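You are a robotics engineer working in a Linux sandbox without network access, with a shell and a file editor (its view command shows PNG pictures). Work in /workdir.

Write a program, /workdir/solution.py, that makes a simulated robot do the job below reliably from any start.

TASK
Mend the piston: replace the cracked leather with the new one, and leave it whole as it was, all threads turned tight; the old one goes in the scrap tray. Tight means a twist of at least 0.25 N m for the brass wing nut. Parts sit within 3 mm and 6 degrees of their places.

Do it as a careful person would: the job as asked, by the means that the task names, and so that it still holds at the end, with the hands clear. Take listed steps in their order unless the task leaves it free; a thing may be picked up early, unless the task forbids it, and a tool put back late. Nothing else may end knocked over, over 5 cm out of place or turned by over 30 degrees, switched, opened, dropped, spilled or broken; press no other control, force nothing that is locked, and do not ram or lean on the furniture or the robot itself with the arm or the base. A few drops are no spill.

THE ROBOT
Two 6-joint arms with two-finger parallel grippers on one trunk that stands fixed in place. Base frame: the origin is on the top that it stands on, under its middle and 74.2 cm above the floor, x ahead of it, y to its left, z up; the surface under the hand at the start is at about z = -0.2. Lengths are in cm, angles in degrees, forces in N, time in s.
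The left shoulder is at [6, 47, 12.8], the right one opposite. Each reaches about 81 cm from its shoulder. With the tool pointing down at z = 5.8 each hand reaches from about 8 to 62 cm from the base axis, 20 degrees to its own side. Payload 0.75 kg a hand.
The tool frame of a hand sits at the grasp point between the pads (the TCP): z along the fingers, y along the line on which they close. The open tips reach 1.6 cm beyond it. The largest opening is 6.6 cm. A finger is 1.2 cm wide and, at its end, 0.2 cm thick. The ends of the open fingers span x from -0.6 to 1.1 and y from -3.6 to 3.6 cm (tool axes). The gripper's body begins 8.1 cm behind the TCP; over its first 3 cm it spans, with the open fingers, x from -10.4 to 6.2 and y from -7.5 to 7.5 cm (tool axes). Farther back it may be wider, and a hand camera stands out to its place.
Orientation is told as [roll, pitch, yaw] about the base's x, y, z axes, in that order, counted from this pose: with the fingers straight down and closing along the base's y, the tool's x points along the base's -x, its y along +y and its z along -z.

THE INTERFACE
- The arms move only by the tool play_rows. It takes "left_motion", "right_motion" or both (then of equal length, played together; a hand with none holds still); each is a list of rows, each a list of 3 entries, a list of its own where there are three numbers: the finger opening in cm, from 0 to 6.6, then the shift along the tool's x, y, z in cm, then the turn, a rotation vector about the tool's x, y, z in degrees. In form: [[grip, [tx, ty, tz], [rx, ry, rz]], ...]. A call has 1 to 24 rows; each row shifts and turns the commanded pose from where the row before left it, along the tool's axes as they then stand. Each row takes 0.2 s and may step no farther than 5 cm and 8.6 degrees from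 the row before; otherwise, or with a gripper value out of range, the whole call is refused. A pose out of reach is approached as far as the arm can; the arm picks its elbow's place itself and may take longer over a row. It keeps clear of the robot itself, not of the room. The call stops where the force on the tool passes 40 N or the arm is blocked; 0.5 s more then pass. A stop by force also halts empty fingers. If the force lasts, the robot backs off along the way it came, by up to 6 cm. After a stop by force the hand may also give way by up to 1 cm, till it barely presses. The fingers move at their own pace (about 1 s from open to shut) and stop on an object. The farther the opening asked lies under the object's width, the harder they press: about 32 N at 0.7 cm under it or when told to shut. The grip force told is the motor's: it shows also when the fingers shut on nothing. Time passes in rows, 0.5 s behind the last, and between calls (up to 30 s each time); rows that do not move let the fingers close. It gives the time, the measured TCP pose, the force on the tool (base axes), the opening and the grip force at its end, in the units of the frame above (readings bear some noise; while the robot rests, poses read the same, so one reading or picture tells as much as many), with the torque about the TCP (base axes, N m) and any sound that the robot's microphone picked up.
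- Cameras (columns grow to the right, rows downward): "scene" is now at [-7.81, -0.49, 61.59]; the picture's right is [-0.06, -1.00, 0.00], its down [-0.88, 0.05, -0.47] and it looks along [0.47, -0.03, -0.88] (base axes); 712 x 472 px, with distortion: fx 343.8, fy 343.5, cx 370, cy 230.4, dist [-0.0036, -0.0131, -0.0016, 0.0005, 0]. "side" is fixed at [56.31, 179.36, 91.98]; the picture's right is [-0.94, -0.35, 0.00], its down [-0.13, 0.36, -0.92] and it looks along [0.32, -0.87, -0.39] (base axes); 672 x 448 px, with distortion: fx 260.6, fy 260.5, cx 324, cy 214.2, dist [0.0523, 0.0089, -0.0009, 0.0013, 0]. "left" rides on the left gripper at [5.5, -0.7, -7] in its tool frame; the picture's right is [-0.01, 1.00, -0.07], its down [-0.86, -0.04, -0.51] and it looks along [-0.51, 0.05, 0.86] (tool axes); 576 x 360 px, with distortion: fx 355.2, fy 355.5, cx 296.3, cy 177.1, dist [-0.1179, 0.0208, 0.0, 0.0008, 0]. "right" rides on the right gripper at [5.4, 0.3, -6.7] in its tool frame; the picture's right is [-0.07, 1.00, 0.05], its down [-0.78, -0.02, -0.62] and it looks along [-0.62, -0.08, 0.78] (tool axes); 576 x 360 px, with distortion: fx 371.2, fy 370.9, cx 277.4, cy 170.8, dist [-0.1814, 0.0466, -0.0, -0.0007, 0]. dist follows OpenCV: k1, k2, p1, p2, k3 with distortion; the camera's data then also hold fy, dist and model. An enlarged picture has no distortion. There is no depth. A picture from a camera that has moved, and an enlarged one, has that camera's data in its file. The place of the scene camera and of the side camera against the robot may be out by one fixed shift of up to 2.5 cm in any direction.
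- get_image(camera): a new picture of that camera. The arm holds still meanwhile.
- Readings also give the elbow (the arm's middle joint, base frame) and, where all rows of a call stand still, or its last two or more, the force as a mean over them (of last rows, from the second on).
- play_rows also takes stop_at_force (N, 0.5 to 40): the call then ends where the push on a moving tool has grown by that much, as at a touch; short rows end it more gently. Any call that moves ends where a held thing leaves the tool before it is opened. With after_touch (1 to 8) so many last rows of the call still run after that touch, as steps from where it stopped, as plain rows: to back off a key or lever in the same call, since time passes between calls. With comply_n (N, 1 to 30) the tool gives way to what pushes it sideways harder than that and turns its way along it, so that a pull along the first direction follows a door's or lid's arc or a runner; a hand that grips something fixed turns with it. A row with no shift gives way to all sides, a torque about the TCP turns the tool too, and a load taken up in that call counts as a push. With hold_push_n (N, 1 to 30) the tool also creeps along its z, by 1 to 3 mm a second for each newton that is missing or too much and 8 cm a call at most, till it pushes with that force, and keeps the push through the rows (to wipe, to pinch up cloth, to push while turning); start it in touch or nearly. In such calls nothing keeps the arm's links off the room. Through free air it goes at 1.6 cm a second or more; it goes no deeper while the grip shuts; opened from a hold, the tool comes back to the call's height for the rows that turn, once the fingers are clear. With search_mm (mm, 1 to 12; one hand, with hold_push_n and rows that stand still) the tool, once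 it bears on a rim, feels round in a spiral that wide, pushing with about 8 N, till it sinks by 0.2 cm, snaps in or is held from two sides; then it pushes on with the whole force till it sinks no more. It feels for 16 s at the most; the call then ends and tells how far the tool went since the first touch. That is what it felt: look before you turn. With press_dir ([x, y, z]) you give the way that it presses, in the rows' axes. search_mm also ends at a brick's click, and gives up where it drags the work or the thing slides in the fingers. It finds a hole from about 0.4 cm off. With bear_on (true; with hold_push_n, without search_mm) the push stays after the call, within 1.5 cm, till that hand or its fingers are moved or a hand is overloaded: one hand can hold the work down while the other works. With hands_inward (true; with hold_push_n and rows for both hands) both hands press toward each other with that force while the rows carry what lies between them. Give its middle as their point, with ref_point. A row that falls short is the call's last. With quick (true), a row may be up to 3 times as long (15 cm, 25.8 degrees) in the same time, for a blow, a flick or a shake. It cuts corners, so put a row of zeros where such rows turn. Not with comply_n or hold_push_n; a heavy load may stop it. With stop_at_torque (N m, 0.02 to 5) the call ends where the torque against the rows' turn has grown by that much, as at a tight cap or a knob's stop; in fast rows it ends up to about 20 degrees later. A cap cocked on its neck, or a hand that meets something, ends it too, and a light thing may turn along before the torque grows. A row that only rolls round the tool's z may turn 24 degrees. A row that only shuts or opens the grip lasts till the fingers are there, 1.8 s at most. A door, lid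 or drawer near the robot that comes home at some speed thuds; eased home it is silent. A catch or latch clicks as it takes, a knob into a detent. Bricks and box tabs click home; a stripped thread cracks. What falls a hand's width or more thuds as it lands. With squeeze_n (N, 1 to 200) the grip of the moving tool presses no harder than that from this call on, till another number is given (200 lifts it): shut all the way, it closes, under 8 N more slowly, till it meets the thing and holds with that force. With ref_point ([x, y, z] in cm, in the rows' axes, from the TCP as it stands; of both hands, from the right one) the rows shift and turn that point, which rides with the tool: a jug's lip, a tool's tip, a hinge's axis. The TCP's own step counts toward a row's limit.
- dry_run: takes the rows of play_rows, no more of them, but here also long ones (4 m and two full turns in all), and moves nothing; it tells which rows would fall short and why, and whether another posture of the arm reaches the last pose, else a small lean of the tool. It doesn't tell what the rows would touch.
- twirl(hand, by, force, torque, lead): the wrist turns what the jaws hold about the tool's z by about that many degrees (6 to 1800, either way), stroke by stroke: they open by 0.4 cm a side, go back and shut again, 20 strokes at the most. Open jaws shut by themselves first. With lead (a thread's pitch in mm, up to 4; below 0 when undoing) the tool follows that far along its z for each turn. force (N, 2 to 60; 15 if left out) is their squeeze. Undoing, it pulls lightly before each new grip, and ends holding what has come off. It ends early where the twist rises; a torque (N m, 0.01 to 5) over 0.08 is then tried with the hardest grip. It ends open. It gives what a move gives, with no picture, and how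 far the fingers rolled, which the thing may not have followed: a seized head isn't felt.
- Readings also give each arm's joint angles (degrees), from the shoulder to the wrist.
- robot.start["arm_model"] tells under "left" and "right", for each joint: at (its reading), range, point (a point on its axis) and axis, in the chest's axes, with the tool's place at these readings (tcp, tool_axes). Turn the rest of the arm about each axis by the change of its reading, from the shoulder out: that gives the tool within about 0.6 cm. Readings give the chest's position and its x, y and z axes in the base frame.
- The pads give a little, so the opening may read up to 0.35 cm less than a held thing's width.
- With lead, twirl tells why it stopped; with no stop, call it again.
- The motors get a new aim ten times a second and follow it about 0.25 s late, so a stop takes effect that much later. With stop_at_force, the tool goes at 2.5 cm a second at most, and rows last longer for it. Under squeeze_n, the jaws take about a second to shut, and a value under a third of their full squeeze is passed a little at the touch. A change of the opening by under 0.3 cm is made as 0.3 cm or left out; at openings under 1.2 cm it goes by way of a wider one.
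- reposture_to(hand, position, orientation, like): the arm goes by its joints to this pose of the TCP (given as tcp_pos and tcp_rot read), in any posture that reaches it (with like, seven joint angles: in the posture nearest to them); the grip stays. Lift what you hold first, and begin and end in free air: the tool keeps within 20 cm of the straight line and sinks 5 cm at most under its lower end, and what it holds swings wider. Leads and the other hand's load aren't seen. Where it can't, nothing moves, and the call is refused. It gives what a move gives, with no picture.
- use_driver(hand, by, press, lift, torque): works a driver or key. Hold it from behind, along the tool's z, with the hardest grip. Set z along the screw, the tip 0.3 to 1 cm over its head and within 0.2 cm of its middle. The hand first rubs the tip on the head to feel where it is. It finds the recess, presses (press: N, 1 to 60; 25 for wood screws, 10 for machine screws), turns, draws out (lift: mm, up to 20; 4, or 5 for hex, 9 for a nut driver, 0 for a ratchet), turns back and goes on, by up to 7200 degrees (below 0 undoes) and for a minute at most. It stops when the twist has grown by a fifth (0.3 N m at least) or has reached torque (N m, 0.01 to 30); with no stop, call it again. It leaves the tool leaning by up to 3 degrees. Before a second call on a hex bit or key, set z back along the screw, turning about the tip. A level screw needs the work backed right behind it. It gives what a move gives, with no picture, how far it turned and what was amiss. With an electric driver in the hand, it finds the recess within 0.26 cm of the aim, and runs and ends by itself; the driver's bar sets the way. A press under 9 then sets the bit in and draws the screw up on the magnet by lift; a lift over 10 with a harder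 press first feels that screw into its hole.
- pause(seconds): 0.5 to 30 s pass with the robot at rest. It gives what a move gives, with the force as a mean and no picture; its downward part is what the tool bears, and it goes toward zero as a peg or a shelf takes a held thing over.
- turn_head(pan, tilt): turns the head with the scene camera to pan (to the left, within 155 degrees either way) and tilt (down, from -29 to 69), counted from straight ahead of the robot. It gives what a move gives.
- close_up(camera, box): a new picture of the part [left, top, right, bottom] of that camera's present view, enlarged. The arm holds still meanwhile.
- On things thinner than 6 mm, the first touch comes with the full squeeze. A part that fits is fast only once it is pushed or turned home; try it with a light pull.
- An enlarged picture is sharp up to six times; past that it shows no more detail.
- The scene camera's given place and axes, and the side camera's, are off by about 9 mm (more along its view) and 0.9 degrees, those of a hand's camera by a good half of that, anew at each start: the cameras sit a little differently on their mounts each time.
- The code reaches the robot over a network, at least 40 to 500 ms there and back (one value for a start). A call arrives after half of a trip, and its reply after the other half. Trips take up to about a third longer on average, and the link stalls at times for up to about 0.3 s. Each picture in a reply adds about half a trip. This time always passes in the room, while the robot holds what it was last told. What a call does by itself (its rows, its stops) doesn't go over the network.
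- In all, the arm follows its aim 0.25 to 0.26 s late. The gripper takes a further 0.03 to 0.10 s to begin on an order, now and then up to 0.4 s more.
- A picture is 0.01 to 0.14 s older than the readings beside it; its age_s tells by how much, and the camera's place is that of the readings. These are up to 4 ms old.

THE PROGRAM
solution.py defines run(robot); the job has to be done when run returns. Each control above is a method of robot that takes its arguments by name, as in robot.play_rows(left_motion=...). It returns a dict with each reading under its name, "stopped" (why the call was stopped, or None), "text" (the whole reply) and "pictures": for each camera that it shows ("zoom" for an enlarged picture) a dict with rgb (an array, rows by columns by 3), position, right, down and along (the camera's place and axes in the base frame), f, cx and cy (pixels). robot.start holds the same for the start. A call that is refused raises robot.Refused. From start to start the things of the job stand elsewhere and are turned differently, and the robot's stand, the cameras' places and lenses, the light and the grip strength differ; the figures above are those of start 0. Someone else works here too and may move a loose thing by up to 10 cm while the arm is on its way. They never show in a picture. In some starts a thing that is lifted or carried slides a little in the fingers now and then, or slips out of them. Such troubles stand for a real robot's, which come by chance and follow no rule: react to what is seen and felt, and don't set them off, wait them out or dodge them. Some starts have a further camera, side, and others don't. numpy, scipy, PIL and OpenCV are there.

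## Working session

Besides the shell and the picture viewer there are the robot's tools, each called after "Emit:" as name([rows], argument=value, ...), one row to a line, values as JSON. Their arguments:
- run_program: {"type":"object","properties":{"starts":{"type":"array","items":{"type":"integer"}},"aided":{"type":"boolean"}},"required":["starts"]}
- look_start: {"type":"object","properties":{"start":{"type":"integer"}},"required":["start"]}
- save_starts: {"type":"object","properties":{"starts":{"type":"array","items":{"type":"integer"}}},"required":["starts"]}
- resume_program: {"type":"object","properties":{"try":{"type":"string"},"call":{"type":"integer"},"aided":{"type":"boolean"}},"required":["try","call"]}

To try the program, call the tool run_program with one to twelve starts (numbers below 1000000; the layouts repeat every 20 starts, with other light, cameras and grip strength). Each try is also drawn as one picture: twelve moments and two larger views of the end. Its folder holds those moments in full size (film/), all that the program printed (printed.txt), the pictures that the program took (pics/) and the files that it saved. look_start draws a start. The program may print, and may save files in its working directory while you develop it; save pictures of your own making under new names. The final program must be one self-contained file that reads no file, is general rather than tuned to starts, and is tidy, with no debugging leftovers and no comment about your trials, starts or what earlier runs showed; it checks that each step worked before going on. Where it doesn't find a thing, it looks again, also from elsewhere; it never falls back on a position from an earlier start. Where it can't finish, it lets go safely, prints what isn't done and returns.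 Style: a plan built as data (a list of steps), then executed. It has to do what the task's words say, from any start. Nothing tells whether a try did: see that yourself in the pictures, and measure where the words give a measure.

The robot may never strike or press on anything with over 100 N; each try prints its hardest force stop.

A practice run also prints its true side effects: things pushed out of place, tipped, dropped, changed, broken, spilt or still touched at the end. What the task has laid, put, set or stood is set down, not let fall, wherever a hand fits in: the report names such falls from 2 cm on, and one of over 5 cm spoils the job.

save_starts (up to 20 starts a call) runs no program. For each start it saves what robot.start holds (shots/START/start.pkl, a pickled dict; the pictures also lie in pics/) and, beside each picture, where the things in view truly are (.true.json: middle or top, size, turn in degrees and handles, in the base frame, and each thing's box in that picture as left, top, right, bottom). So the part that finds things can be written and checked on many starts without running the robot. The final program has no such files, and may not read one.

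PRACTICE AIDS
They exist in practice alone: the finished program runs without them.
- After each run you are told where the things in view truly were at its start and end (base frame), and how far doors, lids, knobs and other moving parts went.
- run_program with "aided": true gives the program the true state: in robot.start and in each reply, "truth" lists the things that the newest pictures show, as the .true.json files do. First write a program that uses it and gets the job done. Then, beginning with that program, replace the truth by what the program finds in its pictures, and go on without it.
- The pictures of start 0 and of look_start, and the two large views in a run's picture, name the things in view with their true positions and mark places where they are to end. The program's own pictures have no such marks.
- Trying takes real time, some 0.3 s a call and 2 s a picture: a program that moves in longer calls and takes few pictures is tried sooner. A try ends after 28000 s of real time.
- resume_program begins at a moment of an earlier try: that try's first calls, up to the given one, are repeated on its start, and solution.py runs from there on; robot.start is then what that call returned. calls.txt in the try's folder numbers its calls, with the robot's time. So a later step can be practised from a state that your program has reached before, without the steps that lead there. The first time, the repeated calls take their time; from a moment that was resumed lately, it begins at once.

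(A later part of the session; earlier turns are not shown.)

```bash
cd /workdir && cat src/d_arm.py src/e_bench.py src/f_hands.py
```

```text
# ---------------------------------------------------------------- arms

class Trouble(Exception):
    """A step did not work."""


class Halted(Trouble):
    """The robot stopped a move."""


def rot_y(angle):
    return rot([0, angle, 0])


def tool_axes(azimuth, lean=0.0):
    """Fingers down, their tips leaning toward the azimuth; the camera looks that way too."""
    return rot_z(azimuth) @ rot_y(-lean) @ TOOL_DOWN


def eased(count):
    """Shares of the way for a move of count full rows that starts and ends gently."""
    steps = np.r_[0.5, np.ones(max(0, int(np.ceil(count)) - 1)), 0.5, 0.15, 0.04]
    return np.cumsum(steps) / steps.sum()


class Arm:
    """An arm with its hand and camera. Its poses are where the tool truly is: the readings
    are corrected by joint offsets, and the commands lead each joint by its friction."""
    STRETCH = np.array([0.005, 0.013, 0.008, 0, 0.006, 0])
    # A joint's lead, by term: constant, reach, direction, direction times reach.
    LEAD = np.array([[0, 0, 0.15, 0], [0, -1.25, 0.5, 0.65], [-0.4, 0, 0.45, 0],
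                     [0, 0, 0.15, 0], [0, 0, 0.2, 0], [0, 0, 0.3, 0]])
    SCATTER = np.array([0.1, 0.17, 0.26, 0.12, 0.2, 0.16])

    def __init__(self, robot, name):
        self.robot, self.name = robot, name
        start, model = robot.start, robot.start["arm_model"][name]
        chest = pose(start["chest position"], np.array(start["chest axes"]).T)
        chain = apply(chest, [*np.array(model["point"])[[1, 3, 5]], model["tcp"]])
        self.shoulder, self.lengths = chain[0], norm(np.diff(chain, axis=0), axis=1)
        self.middle = np.array([-70 * np.sign(self.shoulder[1]), 40, 60, 0, 80, 0])
        self.offsets = np.zeros(6)
        self.lead = self.LEAD.copy()
        self.lead_doubt = np.array([np.eye(4) * doubt ** 2 for doubt in (0.04, 0.15, 0.12, 0.05, 0.06, 0.05)])
        self.camera = None  # its pose on the tool
        self.aim = None     # the commanded pose; after a stop it is known only roughly
        self.halted = False
        self.opening = OPEN
        self.note(start)

    # Kinematics: waist, shoulder, elbow, forearm roll, wrist pitch, tool spin.

    def forward(self, joints):
        upper = rot_z(joints[0]) @ rot_y(joints[1])
        fore = upper @ rot_y(joints[2])
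        hand = fore @ rot_z(joints[3]) @ rot_y(joints[4]) @ rot_z(joints[5])
        return pose(self.shoulder + self.lengths @ [upper[:, 2], fore[:, 2], hand[:, 2]], hand)

    def backward(self, frame):
        upper, fore, hand = self.lengths
        wrist = frame[:3, 3] - hand * frame[:3, 2] - self.shoulder
        bend = np.arccos(np.clip((wrist @ wrist - upper ** 2 - fore ** 2) / (2 * upper * fore), -1, 1))
        lift = angle_between(wrist, UP) - bearing([upper + fore * np.cos(bend), fore * np.sin(bend)])
        rest = (rot_z(bearing(wrist)) @ rot_y(lift + np.degrees(bend))).T @ frame[:3, :3]
        return np.array([bearing(wrist), lift, np.degrees(bend), bearing(rest[:, 2]),
                         angle_between(rest[:, 2], UP), bearing([-rest[2, 0], rest[2, 1]])])

    def tool_at(self, joints, offsets=None):
        offsets = self.offsets if offsets is None else offsets
        return self.forward(joints + offsets + self.STRETCH * (joints - self.middle))

    def joints_for(self, frame):
        return self.middle + (self.backward(frame) - self.offsets - self.middle) / (1 + self.STRETCH)

    def reaches(self, frame, least_bend=16):
        waist, lift, bend, roll, pitch, spin = self.joints_for(frame)
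        return (abs(waist - self.middle[0]) < 90 and -35 < lift < 80 and least_bend < bend < 150
                and abs(roll) < 80 and 15 < pitch < 122 and abs(spin) < 170)

    # Readings.

    def note(self, reply):
        def reading(name):
            return np.array(reply[f"{self.name}_{name}"], float)

        axes = Rotation.from_euler("xyz", reading("tcp_rot"), degrees=True).as_matrix() @ TOOL_DOWN
        self.joints = self.backward(pose(reading("tcp_pos"), axes))
        self.width, self.torque = float(reading("width")), reading("torque")[2]

    @property
    def tool(self):
        return self.tool_at(self.joints)

    def look(self):
        """A picture from the hand's camera, with its place and with the fingers masked."""
        view = View(self.robot.get_image(camera=self.name)["pictures"][self.name])
        if self.camera is None:
            self.camera = self.find_mount(view)
        view.frame = self.tool @ self.camera
        view.cover(finger_bodies(FINGERS, self.tool, self.width))
        return view

    def find_mount(self, view):
        """The camera's place on the tool, from where it sees the fingers."""
        told = inverse(view.told) @ self.forward(self.joints)
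        search, matches = EdgeSearch(view), []
        for depth in np.arange(-2.6, 2.61, 0.1):
            tool = shifted(told, depth * UP)
            score, turn = search.best(finger_bodies(FINGER_ENDS, tool, self.width), 60)
            seen = apply(turn, tool[:3, 3])
            matches.append((score, seen * tool[2, 3] / seen[2] - told[:3, 3]))

        def arrange(twist):
            return [(finger_bodies(FINGER_ENDS, twisted(np.eye(4), twist) @ told, self.width), ())]

        twist, _ = fit_edges([view], arrange, [0.4, 0.4, 0.7, 0.4, 0.4, 0.4],
                             np.r_[max(matches, key=first)[1], 0, 0, 0], (5, 4, 3, 2, 2, 1.5, 1, 1, 0.8, 0.8))
        trace("mount", self.name, twist, view.support(*arrange(twist)[0])[0])  #dev
        return inverse(twisted(np.eye(4), twist) @ told)

    # Moves.

    def lead_terms(self, joints, direction):
        reach = self.lengths[:2] @ np.sin(np.radians([joints[1], joints[1] + joints[2]])) / 45
        return np.stack([np.ones(6), np.full(6, reach), direction, direction * reach], 1)

    def command(self, joints, direction):
        return self.forward(joints + (self.lead * self.lead_terms(joints, direction)).sum(1))

    def learn(self, wanted, direction):
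        """Refines the lead of the joints that moved from how far they fell short (a Kalman step)."""
        terms = self.lead_terms(wanted, direction)
        for j in np.flatnonzero(direction):
            doubt = self.lead_doubt[j] + np.eye(4) * (0.05 * self.SCATTER[j]) ** 2
            gain = doubt @ terms[j] / (terms[j] @ doubt @ terms[j] + self.SCATTER[j] ** 2)
            self.lead[j] += gain * np.clip(wanted[j] - self.joints[j], -0.8, 0.8)
            self.lead_doubt[j] = doubt - np.outer(gain, terms[j] @ doubt)

    def reset_aim(self):
        """In free air: makes the commanded pose known again."""
        self.aim, self.halted = self.command(self.joints, np.zeros(6)), False
        angles = Rotation.from_matrix(self.aim[:3, :3] @ TOOL_DOWN).as_euler("xyz", degrees=True)
        self.note(self.robot.reposture_to(hand=self.name, position=self.aim[:3, 3].tolist(),
                                          orientation=angles.tolist()))

    def row(self, twist):
        return [float(self.opening), list(map(float, twist[:3])), list(map(float, twist[3:]))]

    def rows_to(self, command, quick=False):
        whole, rows = twist_between(self.aim, command), []
        count = max(norm(whole[:3]) / 4.9, norm(whole[3:]) / (25 if quick else 8.5))
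        for left in range(int(count) + 1, 0, -1):
            twist = (twist_between(self.aim, command) / left).round(2)  # as the robot rounds them
            self.aim = twisted(self.aim, twist)
            rows.append(self.row(twist))
        return rows

    def play(self, rows, **options):
        for begin in range(0, len(rows), 24):
            reply = self.robot.play_rows(**{f"{self.name}_motion": rows[begin:begin + 24]}, **options)
            self.note(reply)
            if reply["stopped"]:
                reached = self.forward(self.joints)
                on_line = shifted(self.aim, (reached - self.aim)[2, 3] * UP)
                self.aim, self.halted = on_line if "stop_at_force" in options else reached, True
                raise Halted(reply["stopped"])

    def follow(self, path, free=True, quick=False, **options):
        """Goes through the joint readings of path; free tells that it ends in free air."""
        last_stretch = path[-1] - [self.joints, *path][-5:][0]
        commands = [self.command(joints, np.clip((joints - before) / 0.02, -1, 1))
                    for before, joints in zip([self.joints, *path], path)]
        self.play([row for command in commands for row in self.rows_to(command, quick)], quick=quick, **options)
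        if free: trace("   free", self.name, self.halted, *self.joints, *last_stretch, *(self.backward(self.aim) - self.joints), *(path[-1] - self.joints), len(path), quick)  #dev
        if free and (self.halted or abs(path[-1] - self.joints).max() > 1.6):
            if not self.halted: trace("off path", path[-1] - self.joints)  #dev
            self.reset_aim()
        elif free:
            self.learn(path[-1], np.sign(last_stretch) * (abs(last_stretch) > 0.08))

    def feel_to(self, goal, step=0.4, force=16):
        """Goes up or down to the goal unless something resists; tells how far it fell short."""
        way = np.sign((goal - self.tool)[2, 3])
        for _ in range(3):
            before = self.tool
            try:
                self.follow(self.line(goal, step), free=False, stop_at_force=force)
                break
            except Halted:
                if way * (self.tool - before)[2, 3] < 0.3 or way * (goal - self.tool)[2, 3] < 0.7:
                    break
        return way * (goal - self.tool)[2, 3]

    def line(self, goal, step=2.0):
        """The joint path that takes the tool straight to the goal."""
        start = self.tool
        whole = twist_between(start, goal)
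        return [self.joints_for(twisted(start, share * whole))
                for share in eased(max(norm(whole[:3]) / step, norm(whole[3:]) / 7))]

    @staticmethod
    def sweep(start, end):
        """The joint path from one posture to another."""
        return [start + share * (end - start) for share in eased((abs(end - start) / [5, 5, 7, 7, 8, 8]).max())]

    def settle(self, goal, across=0.08, upright=0.12):
        """Corrects the last fraction of a move in free air. Each joint that moves adds
        its scatter, so only those move that are worth it."""
        def miss(joints):
            tool = self.tool_at(joints)
            return (np.r_[apply(tool, PAD) - apply(goal, PAD), twist_between(goal, tool)[3:]]
                    / [across, across, upright, 0.8, 0.8, 1.5])

        for _ in range(12):
            now = miss(self.joints)
            if max(norm(now[:2]), *abs(now[2:])) < 1:
                break
            slopes = np.array([miss(self.joints + nudge) - now for nudge in np.eye(6)]).T
            choices = []
            for chosen in np.array(list(product((0, 1), repeat=6)))[1:]:
                change = chosen * np.linalg.lstsq(slopes * chosen, -now, rcond=1e-6)[0]
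                choices.append((norm(now + slopes @ change) ** 2 + norm(slopes * chosen * self.SCATTER) ** 2 / 4, change))
            self.follow([self.joints + np.clip(min(choices, key=first)[1], -3, 3)])
        trace("   settle", _, miss(self.joints))  #dev

    def grip(self, opening, **options):
        """Takes the strain off the joints, then moves the fingers."""
        strain = twist_between(self.aim, self.command(self.joints, np.zeros(6)))
        rows = self.rows_to(twisted(self.aim, strain * (1 if opening > self.width else 0.6)))
        self.opening = min(opening, OPEN)
        self.play(rows + [self.row(np.zeros(6))], **options)


# ---------------------------------------------------------------- the bench

PIVOT = 13.0  # the piston's frame sits this high on the rod
FOOT_HULL = [block((-5.1, 5.1), (-3.5, 3.5), (-1, 1)), block((-3.5, 3.5), (-2.7, 2.7), (0, 4)),
             drum(2.5, 4, 7.5), drum(0.5, 7.5, ROD_TOP)]
ARM_BASE = [block((-11.5, 11.5), (-12, 12), (-1, 2.5)), drum(9, 0, 17)]
HEAD_POST = [drum(6.2, -1, 3.5), drum(3.8, 0, 8), drum(2.4, 6, 45, -12)]
LEAFLET = [Prism(*([(0, y, 0), (22, y, 0), (22, y, 30)] for y in (-23, 23)))]
TRAY_SIZE = np.array([12.8, 10.7, 2.8])
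TRAY_FLOOR = 0.45


def tray_walls(length, width, height):
    x, y = length / 2, width / 2
    return ([block((side * (x - 0.5), side * x), (0.9 - y, y - 0.9), (0, height)) for side in BOTH_SIDES]
            + [block((0.9 - x, x - 0.9), (side * (y - 0.5), side * y), (0, height)) for side in BOTH_SIDES])


class Bench:
    """What is known of the things on the table."""

    def __init__(self):
        self.size = 1.0
        self.piston = None  # its pose
        self.nut = None     # the nut's pose in the piston's frame, while it is on the rod
        self.stack = [part for part in PARTS if part is not NEW_LEATHER]
        self.lying = {}     # the poses of loose parts
        self.standing = {"head post": (HEAD_POST, np.eye(4))}

    @property
    def table(self):
        return 0.0 if self.piston is None else self.piston[2, 3] - PIVOT * self.size

    @property
    def nut_gap(self):
        return self.nut[2, 3] - self.level(NUT.seat)[2, 3]

    @property
    def tray_floor(self):
        return apply(self.standing["tray"][1], TRAY_FLOOR * UP)

    def level(self, height):
        """The pose, in the piston's frame, of the point at that nominal height on the rod."""
        return pose((height - PIVOT) * self.size * UP)

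    def shape(self, part):
        return [(part.solids, scaled(np.eye(4), self.size))]

    def piston_shape(self, without=None):
        pieces = [(STAND, 0)] + [(part.solids, part.seat) for part in self.stack if part is not without]
        return [(solids, scaled(self.level(seat), self.size)) for solids, seat in pieces]

    def obstacles(self, ignore=None):
        """Convex hulls of everything that stands about, each as (solids, pose)."""
        found = [body for name, body in self.standing.items() if name != ignore]
        if self.piston is not None:
            hulls = [drum(part.radius, part.seat, part.seat + part.height)
                     for part in self.stack if part is not ignore]
            found.append((FOOT_HULL + hulls, scaled(self.piston @ self.level(0), self.size)))
        return found + [([drum(part.radius, 0, part.height)], scaled(place, self.size))
                        for part, place in self.lying.items() if part is not ignore]

    def over_rod(self, part):
        """Where the fingertips are while the part is on its seat, and while it is clear of the rod."""
        return [(self.piston @ self.level(height + part.grip_height))[:3, 3]
                for height in (part.seat, ROD_TOP + 1.2)]

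    def over_place(self, part, point):
        """Where the fingertips are while the part stands at the point, and while it is lifted."""
        low = point + part.grip_height * self.size * UP
        return [low, low + 4 * UP]


def clearance(points, obstacles):
    return min(solid.distance(apply(inverse(frame), points)) for solids, frame in obstacles for solid in solids)


# ---------------------------------------------------------------- hands

class Hands:
    """Moves the two arms about the bench, one at a time, and keeps track of what is held."""

    def __init__(self, robot, bench):
        self.bench = bench
        self.arms = [Arm(robot, name) for name in ("left", "right")]
        self.held = self.hold = None  # the part in the hand, and its pose in the tool's frame
        bench.standing.update({arm.name: (ARM_BASE, pose(arm.shoulder * [1, 1, 0])) for arm in self.arms})

    def nearest_first(self, point):
        return sorted(self.arms, key=lambda arm: norm(arm.shoulder - point))

    def park(self):
        azimuth = self.arm.middle[0] * 0.7
        home = pose(self.arm.shoulder + 21 * heading(azimuth) + 13 * UP, tool_axes(azimuth, 5))
        if norm((home - self.arm.tool)[:3, 3]) > 3:
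            self.travel(home)

    def use(self, arm):
        if arm is not self.arm:
            self.park()
            self.arm = arm
            arm.reset_aim()

    def outside(self):
        """Points on the hand and on what it holds, in the tool's frame."""
        points = hand_points(max(self.arm.width, self.arm.opening))
        if self.held is None:
            return points
        hull = drum(self.held.radius, 0, self.held.height).corners
        return np.vstack([points, apply(scaled(self.hold, self.bench.size), [*hull, *hull * [0.5, 0.5, 1]])])

    def travel(self, goal):
        """Takes the tool to the goal, rising over whatever stands in the way."""
        arm, points, obstacles = self.arm, self.outside(), self.bench.obstacles()
        if not arm.reaches(goal, 6):
            raise Trouble("the place is out of reach")
        if arm.halted:
            arm.reset_aim()

        def room(path):
            between = [(a + b) / 2 for a, b in zip(path, path[1:])]
            swept = np.vstack([apply(arm.tool_at(joints), points) for joints in [*path, *between]])
            return min(clearance(swept, obstacles), swept[:, 2].min() - self.bench.table)

        def raised(frame, height, inward):
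            frame = shifted(frame, max(height - frame[2, 3], 0) * UP)
            home = unit((arm.shoulder - frame[:3, 3]) * [1, 1, 0])
            options = (shifted(frame, back * home) for back in range(inward, inward + 16))
            return [arm.joints_for(option) for option in options if arm.reaches(option)][:1]

        start, end, routes = arm.joints, arm.joints_for(goal), []
        enough = min(2.0, room([start]) - 0.2, room([end]) - 0.2)
        for height, inward in ((0, 0), (8, 0), (12, 0), (17, 0), (21, 0), (24, 0), (21, 8), (27, 0), (27, 8), (35, 4)):
            via = raised(arm.tool, height, inward) + raised(goal, height, inward) if height else []
            stops = [start, *via, end]
            path = [joints for a, b in zip(stops, stops[1:]) if abs(a - b).max() > 0.01 for joints in arm.sweep(a, b)]
            routes.append((room([start, *path]), path or [end]))
            if routes[-1][0] >= enough:
                break
        best_room, path = max(routes, key=first)
        trace("  travel", goal[:3, 3], len(routes), best_room, enough)  #dev
        if best_room < min(enough, 0) - 0.3:
            raise Trouble("there is no free way for the hand")
        arm.follow(path)

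    def look_at(self, point, back, height, lean=0, turn=0):
        """A picture of the point from the hand, which stands that far back from it and over it."""
        arm, obstacles = self.arm, self.bench.obstacles()
        azimuth = bearing(point - arm.shoulder) - turn * np.sign(arm.middle[0])
        for more in range(0, 41, 5):
            goal = pose(point - (back + more / 8) * heading(azimuth) + height * UP, tool_axes(azimuth, lean + more))
            if arm.reaches(goal, 22) and clearance(apply(goal, self.outside()), obstacles) > 2.5:
                self.travel(goal)
                return arm.look()
        return None

    def best_azimuth(self, arm, lean, part, low, high, azimuths=None):
        """How to turn the hand whose fingertips go from high down to low, at the part: (cost, azimuth)."""
        obstacles, points, choices = self.bench.obstacles(part), hand_points(self.opening_for(part)), [(np.inf, 0)]
        straight = bearing(low - arm.shoulder)
        turns = range(-150, 151, 15) if azimuths is None else wrap(azimuths - straight)
        for turn in sorted(turns, key=abs):
            frames = [tips_at(tips, tool_axes(straight + turn, lean)) for tips in np.linspace(low, high, 7)]
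            if arm.reaches(frames[0], 12) and arm.reaches(frames[-1], 12):
                room = clearance(np.vstack([apply(frame, points) for frame in frames]), obstacles)
                stretch = max(26 - arm.joints_for(frames[-1])[2], 0)
                if room > -0.3:
                    choices.append((abs(turn) / 8 + 20 * max(1.2 - room, 0) ** 2 + stretch ** 2 / 3, turn))
            if min(choices)[0] <= abs(turn) / 8:
                break
        return min(choices)[0], straight + min(choices)[1]

    def choose_grasp(self, part, station, *later, azimuths=None):
        """Turns to the arm that best suits this station and the later ones; gives its tool's axes here."""
        choices = [(np.inf, None, 0, 0)]
        for lean, arm in product(range(0, 43, 6), self.arms):
            cost = lean * (20 if part is NUT else 1) + 10 * (arm is not self.arm)
            if cost < min(choices, key=first)[0]:
                here, azimuth = self.best_azimuth(arm, lean, part, *station, azimuths)
                cost += here + sum(self.best_azimuth(arm, lean, part, *other)[0] for other in later)
                choices.append((cost, arm, lean, azimuth))
        cost, arm, lean, azimuth = min(choices, key=first)
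        if arm is None:
            raise Trouble(f"no hand can get at the {part.name}")
        trace("  grasp", arm.name, lean, azimuth - bearing(station[0] - arm.shoulder), cost)  #dev
        self.use(arm)
        arm.opening = self.opening_for(part)
        return tool_axes(azimuth, lean)

    def opening_for(self, part):
        return min(2 * part.radius * self.bench.size + 2.5, OPEN)

    def reach_for(self, part, place, axes):
        """Lowers the open fingers round the part, and grips it."""
        arm, size = self.arm, self.bench.size
        goal = tips_at(apply(place, part.grip_height * size * UP), axes)
        if arm.width / 2 - part.grip_radius * size < 0.8:
            above = shifted(goal, (part.height - part.grip_height + 0.5) * size * UP)
            arm.follow(arm.line(above))
            arm.settle(above, upright=0.3)
        arm.follow(arm.line(goal, 1.2))
        if (arm.tool - goal)[2, 3] > 0.7:
            raise Trouble(f"something keeps the fingers off the {part.name}")
        arm.settle(goal, across=0.12)
        self.close_on(part, place)

    def close_on(self, part, place):
        """Grips the part that is at that place, and checks its width."""
        if part is VALVE and part not in self.bench.stack:  # lightly, so that its hole stays round
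            self.arm.grip(2 * part.grip_radius * self.bench.size - 0.3)
        else:
            self.arm.grip(0, squeeze_n={NUT: 30, VALVE: 15}.get(part, 20))
        trace("  gripped", part.name, self.arm.width / 2 / self.bench.size, apply(inverse(place) @ self.arm.tool, PAD), last(self.arm.name + "_grasp_force"))  #dev
        self.held, self.hold = part, inverse(self.arm.tool) @ place
        self.hold[1, 3] = 0
        if not part.period:
            self.hold = self.hold @ pose(axes=rot_z(bearing(self.hold[1]) - 90))
        self.check_grip()

    def gripping(self, tolerance=0.45):
        return abs(self.arm.width - 1.93 * self.held.grip_radius * self.bench.size) < tolerance

    def check_grip(self):
        if not self.gripping():
            raise Trouble(f"the {self.held.name} is not in the fingers")

    def carrying(self, place, azimuth):
        """The tool's pose that puts the held part at the place, with the hand turned to the azimuth."""
        turn = azimuth + 90 - bearing(self.hold[1])
        return pose(place[:3, 3], swing(UP, place[:3, 2]) @ rot_z(turn)) @ inverse(self.hold)

    @property
    def lean(self):
        """How far the fingers lean while the held part is upright."""
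        return bearing(-self.hold[[2, 0], 2])

    def release(self, opening=OPEN):
        self.held = None
        self.arm.grip(opening)

    def state(self, tag, rod=None):  #dev
        a = self.arm; p = apply(inverse(rod) @ a.tool, PAD) + PIVOT * self.bench.size * UP if rod is not None else apply(a.tool, PAD) - self.bench.table * UP  #dev
        trace("   ", tag, p / self.bench.size, "w", a.width, "F", last(a.name + "_force"), "T", a.torque, "spin", round(a.joints[5]), "t", last("clock"))  #dev


def tips_at(point, axes):
    """The tool's pose that has the middle between the fingertips at the point."""
    return pose(point - axes @ PAD, axes)
```

```bash
cd /workdir && cat src/g_eyes.py src/h_nut.py dev/hooks.py
```

```text
# ---------------------------------------------------------------- eyes

SEEN = 0.3    # the support from which a picture confirms a thing where it is expected
FOUND = 0.45  # the support that it takes anywhere else
CELL = 0.25
TABLE_MAP = lattice(np.arange(-5, 75, CELL), np.arange(-50, 50, CELL), [0]).reshape(320, 400, 3)
GREEN, YELLOW = (-0.7, 1, -0.3), (0.5, 0.5, -1)


class Eyes:
    """Finds and measures things with the head's camera and those of the hands."""

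    def __init__(self, robot, bench, hands):
        self.robot, self.bench, self.hands = robot, bench, hands
        self.correction = np.eye(4)  # of the place that the head's camera is said to have
        self.wide = None
        self.rods = {}  # the piston's pose as each arm saw it last from close by

    # The head's camera.

    def overview(self):
        self.wide = View(self.robot.get_image(camera="scene")["pictures"]["scene"], self.correction)
        self.find_leaflet(self.wide)
        self.wide.cover([self.bench.standing["leaflet"]])
        return self.wide

    def zoom(self, point, reach):
        """An enlarged picture of what lies within reach of the point."""
        size = np.array([self.wide.width, self.wide.height])
        local = apply(inverse(self.correction @ self.wide.told), point)
        half = size * min(reach * self.wide.focal[1] / local[2] / size[1], 0.5)
        middle = np.clip(self.wide.project(local), half, size - half)
        reply = self.robot.close_up(camera="scene", box=np.r_[middle - half, middle + half].round().tolist())
        return View(reply["pictures"]["zoom"], self.correction)

    def patches(self, view, colour, across):
        """The places where a patch of that width has most more of the colour than the table has."""
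        points = TABLE_MAP + self.bench.table * UP
        pixels = view.pixels(points + UP)
        tint = view.sample(view.tone, pixels) @ colour
        excess = np.clip(tint - np.median(tint[view.shows(pixels)]), 0, 0.5) * view.shows(pixels)
        score = ndimage.gaussian_filter(excess, across / 3 / CELL)
        for _ in range(3):
            point = points[np.unravel_index(score.argmax(), score.shape)]
            score[norm(points - point, axis=2) < across] = 0
            yield point

    def find_leaflet(self, view):
        """The leaflet's foot is the longest straight step from table to white."""
        steps = []
        for turn in range(-50, 51, 2):
            points = TABLE_MAP @ rot_z(turn).T + self.bench.table * UP
            blue = view.sample(view.tone, view.pixels(points))[..., 2]
            step = np.clip(ndimage.minimum_filter1d(blue, 3, 0)[4:] - blue[:-4], 0, 0.35)
            step = ndimage.uniform_filter1d(step, int(45 / CELL), 1, mode="constant")
            steps.append((step.max(), pose(points[2:][np.unravel_index(step.argmax(), step.shape)], rot_z(turn))))
        trace("leaflet", max(steps, key=first)[0], max(steps, key=first)[1][:3, 3], bearing(max(steps, key=first)[1][:3, 0]))  #dev
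        self.bench.standing["leaflet"] = LEAFLET, max(steps, key=first)[1]

    def find_tray(self, view):
        for point in self.patches(view, YELLOW, 10):
            guesses = [twisted(pose(point), [0, 0, 0, 0, 0, turn, long, wide, 0])
                       for turn, long, wide in product(range(0, 180, 6), (-0.06, 0.06), (-0.06, 0.06))]
            support, place = locate(view, [(tray_walls(*TRAY_SIZE), np.eye(4))], guesses,
                                    [0.5, 0.5, 0.05, 0.1, 0.1, 4, 0.06, 0.06, 0.06], 14)
            trace("tray", support, place[:3, 3], bearing(place[:3, 0]), TRAY_SIZE * norm(place[:3, :3], axis=0))  #dev
            if support > SEEN:
                self.bench.standing["tray"] = tray_walls(*TRAY_SIZE * norm(place[:3, :3], axis=0)), rigid(place)
                return
        raise Trouble("the scrap tray is not in sight")

    def find_piston(self):
        bench = self.bench
        for pan, tilt in ((0, 62), (30, 55), (-30, 55), (0, 40)):
            self.robot.turn_head(pan=pan, tilt=tilt)
            for point in self.patches(self.overview(), GREEN, 8):
                view = self.zoom(point + 7 * UP, 12)
                guesses = [scaled(pose(point, rot_z(turn)), size)
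                           for turn, size in product(range(0, 180, 8), (0.9, 0.97, 1.04, 1.11))]
                support, foot = locate(view, moved(inverse(bench.level(0)), bench.piston_shape()), guesses,
                                       [1, 1, 2, 1, 1, 4], 90)
                trace("piston", support, foot[:3, 3], bearing(foot[:3, 0]), norm(foot[:3, 0]))  #dev
                if support > SEEN:
                    eye = view.frame[:3, 3]
                    farther = eye[2] / (eye[2] - foot[2, 3])
                    bench.size = farther * norm(foot[:3, 0])
                    foot = pose(eye + farther * (foot[:3, 3] - eye), rot_z(bearing(foot[:3, 0])))
                    bench.piston = foot @ inverse(bench.level(0))
                    return
        raise Trouble("the piston is not in sight")

    def align_head(self):
        """Corrects the place of the head's camera by the piston, which the hands have measured."""
        bench = self.bench
        view = self.zoom((bench.piston @ bench.level(7))[:3, 3], 10)
        guesses = [shifted(bench.piston, rise * UP) for rise in (-2, 0, 2)]
        support, seen = locate(view, bench.piston_shape(), guesses, [1, 1, 1.5, 0.7, 0.7, 0.7], 110)
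        trace("head", support, twist_between(bench.piston, seen))  #dev
        if support < SEEN:
            raise Trouble("the head's camera does not show the piston")
        self.correction = bench.piston @ inverse(seen) @ self.correction

    # The hands' cameras.

    def calibrate(self):
        """Looks at the piston with both hands, and solves for its place and size and the joints' offsets."""
        bench, hands, sights = self.bench, self.hands, []
        guess, foot = bench.piston, (bench.piston @ bench.level(0))[:3, 3]
        spread = np.r_[np.tile([1.3, 1, 1, 3, 3, 2.5], 2), 1.5, 1.5, 1.5, 1, 0.05]

        def unpack(values):
            values = values * spread
            return (dict(zip(hands.arms, values[:12].reshape(2, 6))),
                    twisted(guess, [*values[12:15], 0, 0, values[15]]), 1 + values[16])

        def misfit(values):
            offsets, piston, size = unpack(values)
            found = [arm.tool_at(joints, offsets[arm]) @ arm.camera @ pose(size * seen[:3, 3], seen[:3, :3])
                     for arm, joints, seen in sights]
            return np.concatenate([values] + [twist_between(piston, each) * [20, 20, 12, 4, 4, 3] for each in found])

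        values = np.zeros(len(spread))
        for arm in reversed(hands.nearest_first(foot)):
            hands.use(arm)
            count = 0
            for viewpoint in ((10, 25, 0, 0), (10, 13, 20, 35), (5, 20, 0, -35),
                              (14, 22, 10, 20), (12, 18, 10, -20), (8, 28, 0, 30)):
                view = hands.look_at(foot, *viewpoint) if count < 3 else None
                if view is None:
                    continue
                guesses = [bench.piston] if count else [
                    twisted(bench.piston, [0, 0, rise, *tilt, 0])
                    for rise in (-2, 0, 2) for tilt in ((0, 0), (4, 0), (-4, 0), (0, 4), (0, -4))]
                support, found = locate(view, bench.piston_shape(), guesses, [1, 1, 1, 4, 4, 4], 40 if count else 90)
                if support > FOUND:
                    count += 1
                    seen = inverse(view.frame) @ found
                    sights.append((arm, arm.joints, pose(seen[:3, 3] / bench.size, seen[:3, :3])))
                    values = least_squares(misfit, values, loss="soft_l1", f_scale=3).x
                    offsets, bench.piston, bench.size = unpack(values)
                    for each in hands.arms:
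                        each.offsets = offsets[each]
                trace("calib", support, values * spread, bench.size, "res", abs(misfit(values)[16:]).max())  #dev
            if count < 2:
                raise Trouble(f"the {arm.name} hand's camera does not show the piston")
        bench.nut = bench.level(NUT.seat)

    def see_rod(self, view):
        """The piston's pose as this arm, in its present posture, sees it."""
        bench, hands = self.bench, self.hands
        screens = moved(bench.piston @ bench.nut, bench.shape(NUT)) if NUT in bench.stack else []
        if hands.held:
            screens = moved(hands.arm.tool @ hands.hold, bench.shape(hands.held))
        shape = bench.piston_shape(without=NUT)
        _, counts = view.support(*(moved(inverse(view.frame), bodies) for bodies in (moved(bench.piston, shape), screens)))
        if counts.sum() > 110:
            support, rod = locate(view, shape, [bench.piston], [0.08, 0.08, 0.08, 0.15, 0.15, 0.3], 12, screens)
            trace("  rod", support, counts.sum(), twist_between(bench.piston, rod))  #dev
            if support < SEEN:
                raise Trouble("the piston is not in sight")
            self.rods[hands.arm] = rod
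        return self.rods.get(hands.arm, bench.piston)

    def see_on_rod(self, view, rod, part):
        """Whether the part is on its seat; the nut may be anywhere on its thread, and is measured."""
        bench = self.bench
        screens = moved(rod, bench.piston_shape(without=part))
        if part is not NUT:
            seat = rod @ bench.level(part.seat)
            support, place = locate(view, bench.shape(part), [seat @ pose(axes=rot_z(turn)) for turn in part.turns], [0.1, 0.1, 0.15, 1.5, 1.5, 5], 0, screens)
            trace("  on rod", part.name, support, twist_between(seat, place))  #dev
            return support > FOUND - 0.05 and norm((place - seat)[:3, 3] / [0.3, 0.3, 0.5]) < 1
        anywhere = [shifted(bench.level(NUT.seat), gap * UP) @ pose(axes=rot_z(turn))
                    for gap, turn in product((0, 0.3, 0.6, 0.9, 1.2), range(0, 180, 8))]
        for guesses in ([bench.nut], anywhere):
            support, place = locate(view, bench.shape(NUT), [rod @ guess for guess in guesses],
                                    [0.02, 0.02, 0.2, 0.3, 0.3, 10], 0)
            trace("  nut", support, (inverse(rod @ bench.level(NUT.seat)) @ place)[2, 3], bearing((inverse(rod) @ place)[:3, 0]), [(truth_of(NUT.name) or {}).get(k) for k in ("foot_top_z", "yaw", "tilt")])  #dev
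            if support > FOUND - 0.05:
                bench.nut = on_axis(inverse(rod) @ place)
                return True
        return False

    def see_hold(self, view):
        """Measures how the held part sits in the fingers. It may have slid, and rubber is a little squashed."""
        hands, part = self.hands, self.hands.held
        hands.check_grip()
        squash = 0.06 if part is VALVE else 0.001
        pads = hands.arm.tool @ pose(PAD)
        hold = twisted(shifted(hands.hold, -PAD), [0, 0, 0, 0, 0, 0, 0, -squash, 0])
        fits = []
        for slides, tilts in (((0, 0.2), [0]), ((-0.3, 0, 0.3, 0.6), range(-30, 31, 6))):
            guesses = [twisted(pads, [0, 0, slide, 0, tilt, 0]) @ hold for slide, tilt in product(slides, tilts)]
            fits.append(locate(view, self.bench.shape(part), guesses, [0.15, 0.15, 0.1, 2, 2, 4, 0.001, squash, 0.001], 8 * len(slides)))
            support, place = max(fits, key=first)
            if support > 0.55:
                break
        trace("  hold", support, twist_between(hands.arm.tool @ hands.hold, rigid(place)), norm(place[:3, 1]), "tips in part", apply(inverse(place) @ hands.arm.tool, PAD), "tilt", angle_between(place[:3, 2], UP), (truth_of(part.name) or {}).get("tilt"), len(fits))  #dev
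        if support < SEEN:
            raise Trouble(f"the {part.name} is not seen in the fingers")
        hands.hold = inverse(hands.arm.tool) @ rigid(place)

    def see_lying(self, part):
        """Measures the place of a loose part from the hand over it; tells how far off it was thought to be."""
        guess = self.bench.lying[part]
        support, place = locate(self.hands.arm.look(), self.bench.shape(part), [guess @ pose(axes=rot_z(turn)) for turn in part.turns],
                                [0.5, 0.5, 0.15, 0.5, 0.5, 8], 80)
        trace("  lying", part.name, support, twist_between(guess, place), place[2, 3] - self.bench.table)  #dev
        if support < FOUND - 0.05:
            raise Trouble(f"the {part.name} is not where it was")
        self.bench.lying[part] = place
        return norm((place - guess)[:2, 3])

    # Searching.

    def search(self, view, part, middle, reach):
        """Looks for the part on the table round the middle; tells whether it is there."""
        bench = self.bench
        view.cover(bench.obstacles(ignore=part))
        depth = norm(middle - view.frame[:3, 3])
        spacing = depth / 6
        steps = np.arange(-round(reach / spacing), round(reach / spacing) + 1) * spacing
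        points = middle + lattice(steps, steps, [0])
        guesses = [pose(point, rot_z(turn)) for point in points for turn in part.turns]
        support, place = locate(view, bench.shape(part), guesses, [0.5, 0.5, 0.3, 0.5, 0.5, 8], int(view.focal[0] / 9))
        trace("  search", part.name, support, place[:3, 3], (truth_of(part.name) or {}).get("centre"))  #dev
        if support > FOUND:
            bench.lying[part] = place
        return support > FOUND

    def find(self, part):
        """Looks for a loose part: where it was, on the rod, all over the table, and from the hands."""
        bench, hands = self.bench, self.hands
        foot = (bench.piston @ bench.level(0))[:3, 3]
        known = bench.lying.pop(part, None)
        if known is not None and self.search(self.zoom(known[:3, 3], 14), part, known[:3, 3], 14):
            return
        if all(part.seat > other.seat for other in bench.stack) and known is None:
            if self.see_on_rod(self.zoom(bench.piston[:3, 3], 8), bench.piston, part):
                bench.stack.append(part)
                return
        near = foot if known is None else known[:3, 3]
        for middle in sorted(lattice((5, 25, 45), (-17, 17), [bench.table]), key=lambda point: norm(point - near)):
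            if self.search(self.zoom(middle, 15), part, middle, 22):
                return
        if hands.held is None:
            for middle in (foot + [9, 0, 0], bench.tray_floor, near, foot * [0, 0, 1]):
                for arm in hands.nearest_first(middle):
                    hands.use(arm)
                    view = hands.look_at(middle, 13, 20)
                    if view is not None and self.search(view, part, middle, 18):
                        return hands.park()
            hands.park()

    def review(self):
        """Looks where the tray and all loose parts are."""
        self.hands.park()
        self.find_tray(self.overview())
        for part in PARTS:
            if part not in self.bench.stack and part is not self.hands.held:
                self.find(part)


# ---------------------------------------------------------------- the wing nut

THREAD_PITCH = 0.15
FLAT = 22.5   # the hub has flats that lie at this angle to the wings
TIGHT = 0.43  # N m as read at the wrist: the 0.25 asked for, the joint's friction and a margin


class NutTurner:
    """Turns the wing nut by its hub, half a turn at a stroke. Angles count anticlockwise from above."""

    def __init__(self, robot, bench, hands, eyes):
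        self.robot, self.bench, self.hands, self.eyes = robot, bench, hands, eyes
        self.rod = None

    def azimuth(self, way):
        """The hand's azimuth at the start of a stroke that way: on flats of the hub, behind the wings."""
        nut = self.bench.piston @ self.bench.nut
        start = bearing(nut[:3, 3] - self.hands.arm.shoulder) - 60 * way
        return start + wrap(bearing(nut[:3, 0]) + FLAT * way - start, 180)

    def at_hub(self, azimuth):
        axes = swing(UP, self.rod[:3, 2]) @ tool_axes(azimuth)
        return tips_at(apply(self.rod @ self.bench.nut, NUT.grip_height * UP) + 0.2 * axes[:, 0], axes)

    def approach(self, way):
        hands = self.hands
        hands.use(hands.nearest_first(self.bench.piston[:3, 3])[0])
        self.rod = self.bench.piston
        hands.travel(shifted(self.at_hub(self.azimuth(way)), UP))

    def measure(self):
        view = self.hands.arm.look()
        self.rod = self.eyes.see_rod(view)
        if not self.eyes.see_on_rod(view, self.rod, NUT):
            self.bench.stack.remove(NUT)
            raise Trouble("the wing nut is not seen on the rod")

    def grip(self, way):
        arm = self.hands.arm
        self.measure()
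        goal = self.at_hub(self.azimuth(way))
        if norm(twist_between(arm.tool, goal) / [0.4, 0.4, 0.4, 3, 3, 3]) > 1:
            arm.follow(arm.sweep(arm.joints, arm.joints_for(goal)))
        arm.settle(goal, across=0.17, upright=0.17)
        self.hands.close_on(NUT, self.rod @ self.bench.nut)

    def turn(self, angle, step, push=0.0, **options):
        """Turns the gripped nut; tells whether it went all the way."""
        arm, stopped = self.hands.arm, False
        start, spin = inverse(self.rod) @ arm.tool, arm.joints[5]
        path = [arm.joints_for(self.rod @ shifted(screwed(share * angle), -push * UP) @ start)
                for share in eased(abs(angle) / step)]
        try:
            arm.follow(path, free=False, quick=step > 8, **options)
        except Halted:
            stopped = True
        self.bench.nut = self.bench.nut @ screwed(spin - arm.joints[5])
        self.hands.state("turned", self.rod)  #dev
        return not stopped

    def stroke(self, way, step, **options):
        return self.turn(self.hands.arm.joints[5] + 90 * way, step, **options)

    def swing_back(self, way):
        arm = self.hands.arm
        self.hands.release()
        end = self.azimuth(way)
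        angle = arm.joints[5] - arm.joints_for(self.at_hub(end))[5]
        arm.follow([arm.joints_for(self.at_hub(end - (1 - share) * angle)) for share in eased(9)], quick=True)

    def lift_off(self):
        """Pulls lightly, and lifts the nut clear if it comes; tells whether it did."""
        hands, start = self.hands, self.hands.arm.tool
        if not hands.gripping(0.17) or hands.arm.feel_to(shifted(start, 0.4 * UP), 0.3) > 0.26:
            hands.state("held", self.rod)  #dev
            return False
        hands.state("comes", self.rod)  #dev
        return hands.arm.feel_to(shifted(start, (2.4 - self.bench.nut_gap) * UP), 0.3) < 0.5 and hands.gripping()

    def unscrew(self):
        """Ends with the nut in the hand, over the rod."""
        self.approach(1)
        for _ in range(26):
            self.grip(1)
            if self.bench.nut_gap < 0.2:
                self.stroke(1, 8)
            else:
                self.stroke(1, 20, stop_at_torque=0.25)
            if self.bench.nut_gap > 0.7 and self.lift_off():
                return self.bench.stack.remove(NUT)
            self.swing_back(1)
        raise Trouble("the wing nut does not come off")

    def catch_thread(self, rod):
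        """With the held nut resting on the rod's tip: gives it its first half turn under a light push."""
        self.rod = rod
        self.bench.nut = on_axis(inverse(rod) @ self.hands.arm.tool @ self.hands.hold)
        self.bench.stack.append(NUT)
        if self.hands.lean < 4:
            self.stroke(-1, 8, push=0.25, stop_at_torque=0.15)
        self.hands.release()
        self.hands.arm.follow(self.hands.arm.line(shifted(self.hands.arm.tool, UP)))

    def torque_up(self):
        """Turns on in small steps while it reads the torque; tells whether the nut became tight."""
        arm = self.hands.arm
        start = inverse(self.rod) @ arm.tool
        for angle in np.arange(3.0, 46, 2.5):
            arm.follow([arm.joints_for(self.rod @ screwed(-angle) @ start)], free=False)
            at_once = arm.torque
            arm.note(self.robot.pause(seconds=0.5))
            trace("tight", angle, arm.joints[5], at_once, arm.torque, arm.width, (truth_of(NUT.name) or {}).get("yaw"))  #dev
            if (at_once + arm.torque) / 2 >= TIGHT:
                return True
            if angle > 18 and arm.torque < 0.15:
                break
        return False

    def screw_down(self):
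        self.approach(-1)
        for count in range(26):
            self.grip(-1)
            gap = self.bench.nut_gap
            if 0.25 < gap < 0.7:
                ran = self.stroke(-1, 20, stop_at_torque=0.2)
            else:
                ran = self.stroke(-1, 8, push=0.1 * (gap > 0.5), stop_at_torque=0.12)
            if not ran and gap < 0.3 and self.torque_up():
                self.hands.release()
                return self.measure()
            if gap > 0.6 and (count > 10 or not ran and self.hands.arm.torque > 0.2):
                self.hands.release()
                self.unscrew()
                break
            self.swing_back(-1)
        raise Trouble("the wing nut does not run down its thread")


def screwed(angle):
    return pose(THREAD_PITCH * angle / 360 * UP, rot_z(angle))



# ======================= dev hooks
import pickle, sys, time, traceback, os
np.set_printoptions(precision=2, suppress=True, linewidth=220)
_OUT = None; _LOG = []; _N = [0]; _DIR = '.'
def trace(*a):
    print(f"[{len(_LOG)-1}]", *[round(float(x), 3) if isinstance(x, (float, np.floating)) else x for x in a], file=_OUT or sys.stdout, flush=True)
def snap(view, bodies, screens=(), label=''):
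    k = 2
    im = cv2.resize(view.rgb, None, fx=k, fy=k, interpolation=cv2.INTER_CUBIC)
    im = cv2.LUT(im, (255 * (np.arange(256) / 255.) ** 0.7).astype(np.uint8))
    if bodies:
        _, o, px, n = view.outline(bodies, screens)
        for p, i in zip(px, o): cv2.circle(im, tuple(np.round(((p + .5) * k - .5) * 16).astype(int)), 14, [(255, 0, 255), (0, 255, 255), (0, 0, 255)][i % 3], -1, cv2.LINE_AA, 4)
    _N[0] += 1
    cv2.putText(im, f"{len(_LOG)-1} {label if isinstance(label, str) else round(float(label), 2)}", (8, 36), 0, 1.3, (255, 255, 0), 3)
    cv2.imwrite(f"{_DIR}/s{len(_LOG)-1:04d}_{_N[0]:03d}.jpg", im[..., ::-1], [1, 85])
class Recorder:
    def __init__(s, robot):
        s.r = robot; s.start = robot.start; s.Refused = robot.Refused; _LOG.append(('start', {}, robot.start))
    def __getattr__(s, n):
        def call(**k):
            try: r = getattr(s.r, n)(**k)
            except s.Refused as e:
                _LOG.append((n, k, {'refused': str(e)})); trace('REFUSED', n, e); raise
            _LOG.append((n, k, r))
            if r.get('stopped'): trace('STOPPED', n, r['stopped'])
            odd = {q: r[q] for q in r if not q.startswith(('left_', 'right_', 'chest', 'head', 'taken', 'left joints', 'right joints', 'stopped')) and 'times;' not in q and q not in ('stopped', 'text', 'clock', 'pictures', 'truth')}
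            if odd: trace('NOTE', n, odd)
            return r
        return call
def truth_of(name):
    for n, k, r in _LOG[::-1]:
        for o in r.get('truth') or []:
            if o['name'] == name and 'centre' in o: return o
def last(key):
    for n, k, r in _LOG[::-1]:
        if key in r: return r[key]
import io, base64
_K = [0]
def _named():
    return {n: o for n, o in globals().items() if isinstance(o, Part) or n in ('HEAD_POST', 'ARM_BASE', 'Arm', 'Bench', 'Hands', 'Prism', 'Lathe', 'NutTurner', 'View', 'Job', 'Eyes')}
def step_hook(job, action, parts):
    _K[0] += 1; N = {**_named(), 'robot': job.robot, 'job': job}; back = {id(o): n for n, o in N.items()}
    R = globals().get('_RESUME')
    if R and _K[0] < R[0]: return True
    if R and _K[0] == R[0]:
        class U(pickle.Unpickler):
            def persistent_load(s, n): return N.get(n)
        job.__dict__.update(U(io.BytesIO(base64.b64decode(R[1]))).load())
    class P(pickle.Pickler):
        def persistent_id(s, o): return 'none' if isinstance(o, np.ndarray) and o.size > 1e5 else back.get(id(o))
    trace("STEP", _K[0], getattr(action, '__name__', action), *[p.name for p in parts], last("clock"))
    P(open(f'{_DIR}/state_{_K[0]}.pkl', 'wb')).dump(job.__dict__)
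_run = run
def run(robot):
    global _OUT
    _OUT = open(_DIR + '/out.txt', 'w'); t = time.process_time()
    try: _run(Recorder(robot))
    except SystemExit: pass
    except Exception: trace(traceback.format_exc()); print(traceback.format_exc()[-250:])
    finally:
        trace('END calls', len(_LOG), 'pics', sum(len(r.get('pictures', ())) for n, k, r in _LOG), 'clock', last('clock'), 'cpu', time.process_time() - t)
        if _DIR == '.': pickle.dump(_LOG, open('log.pkl', 'wb'))
```

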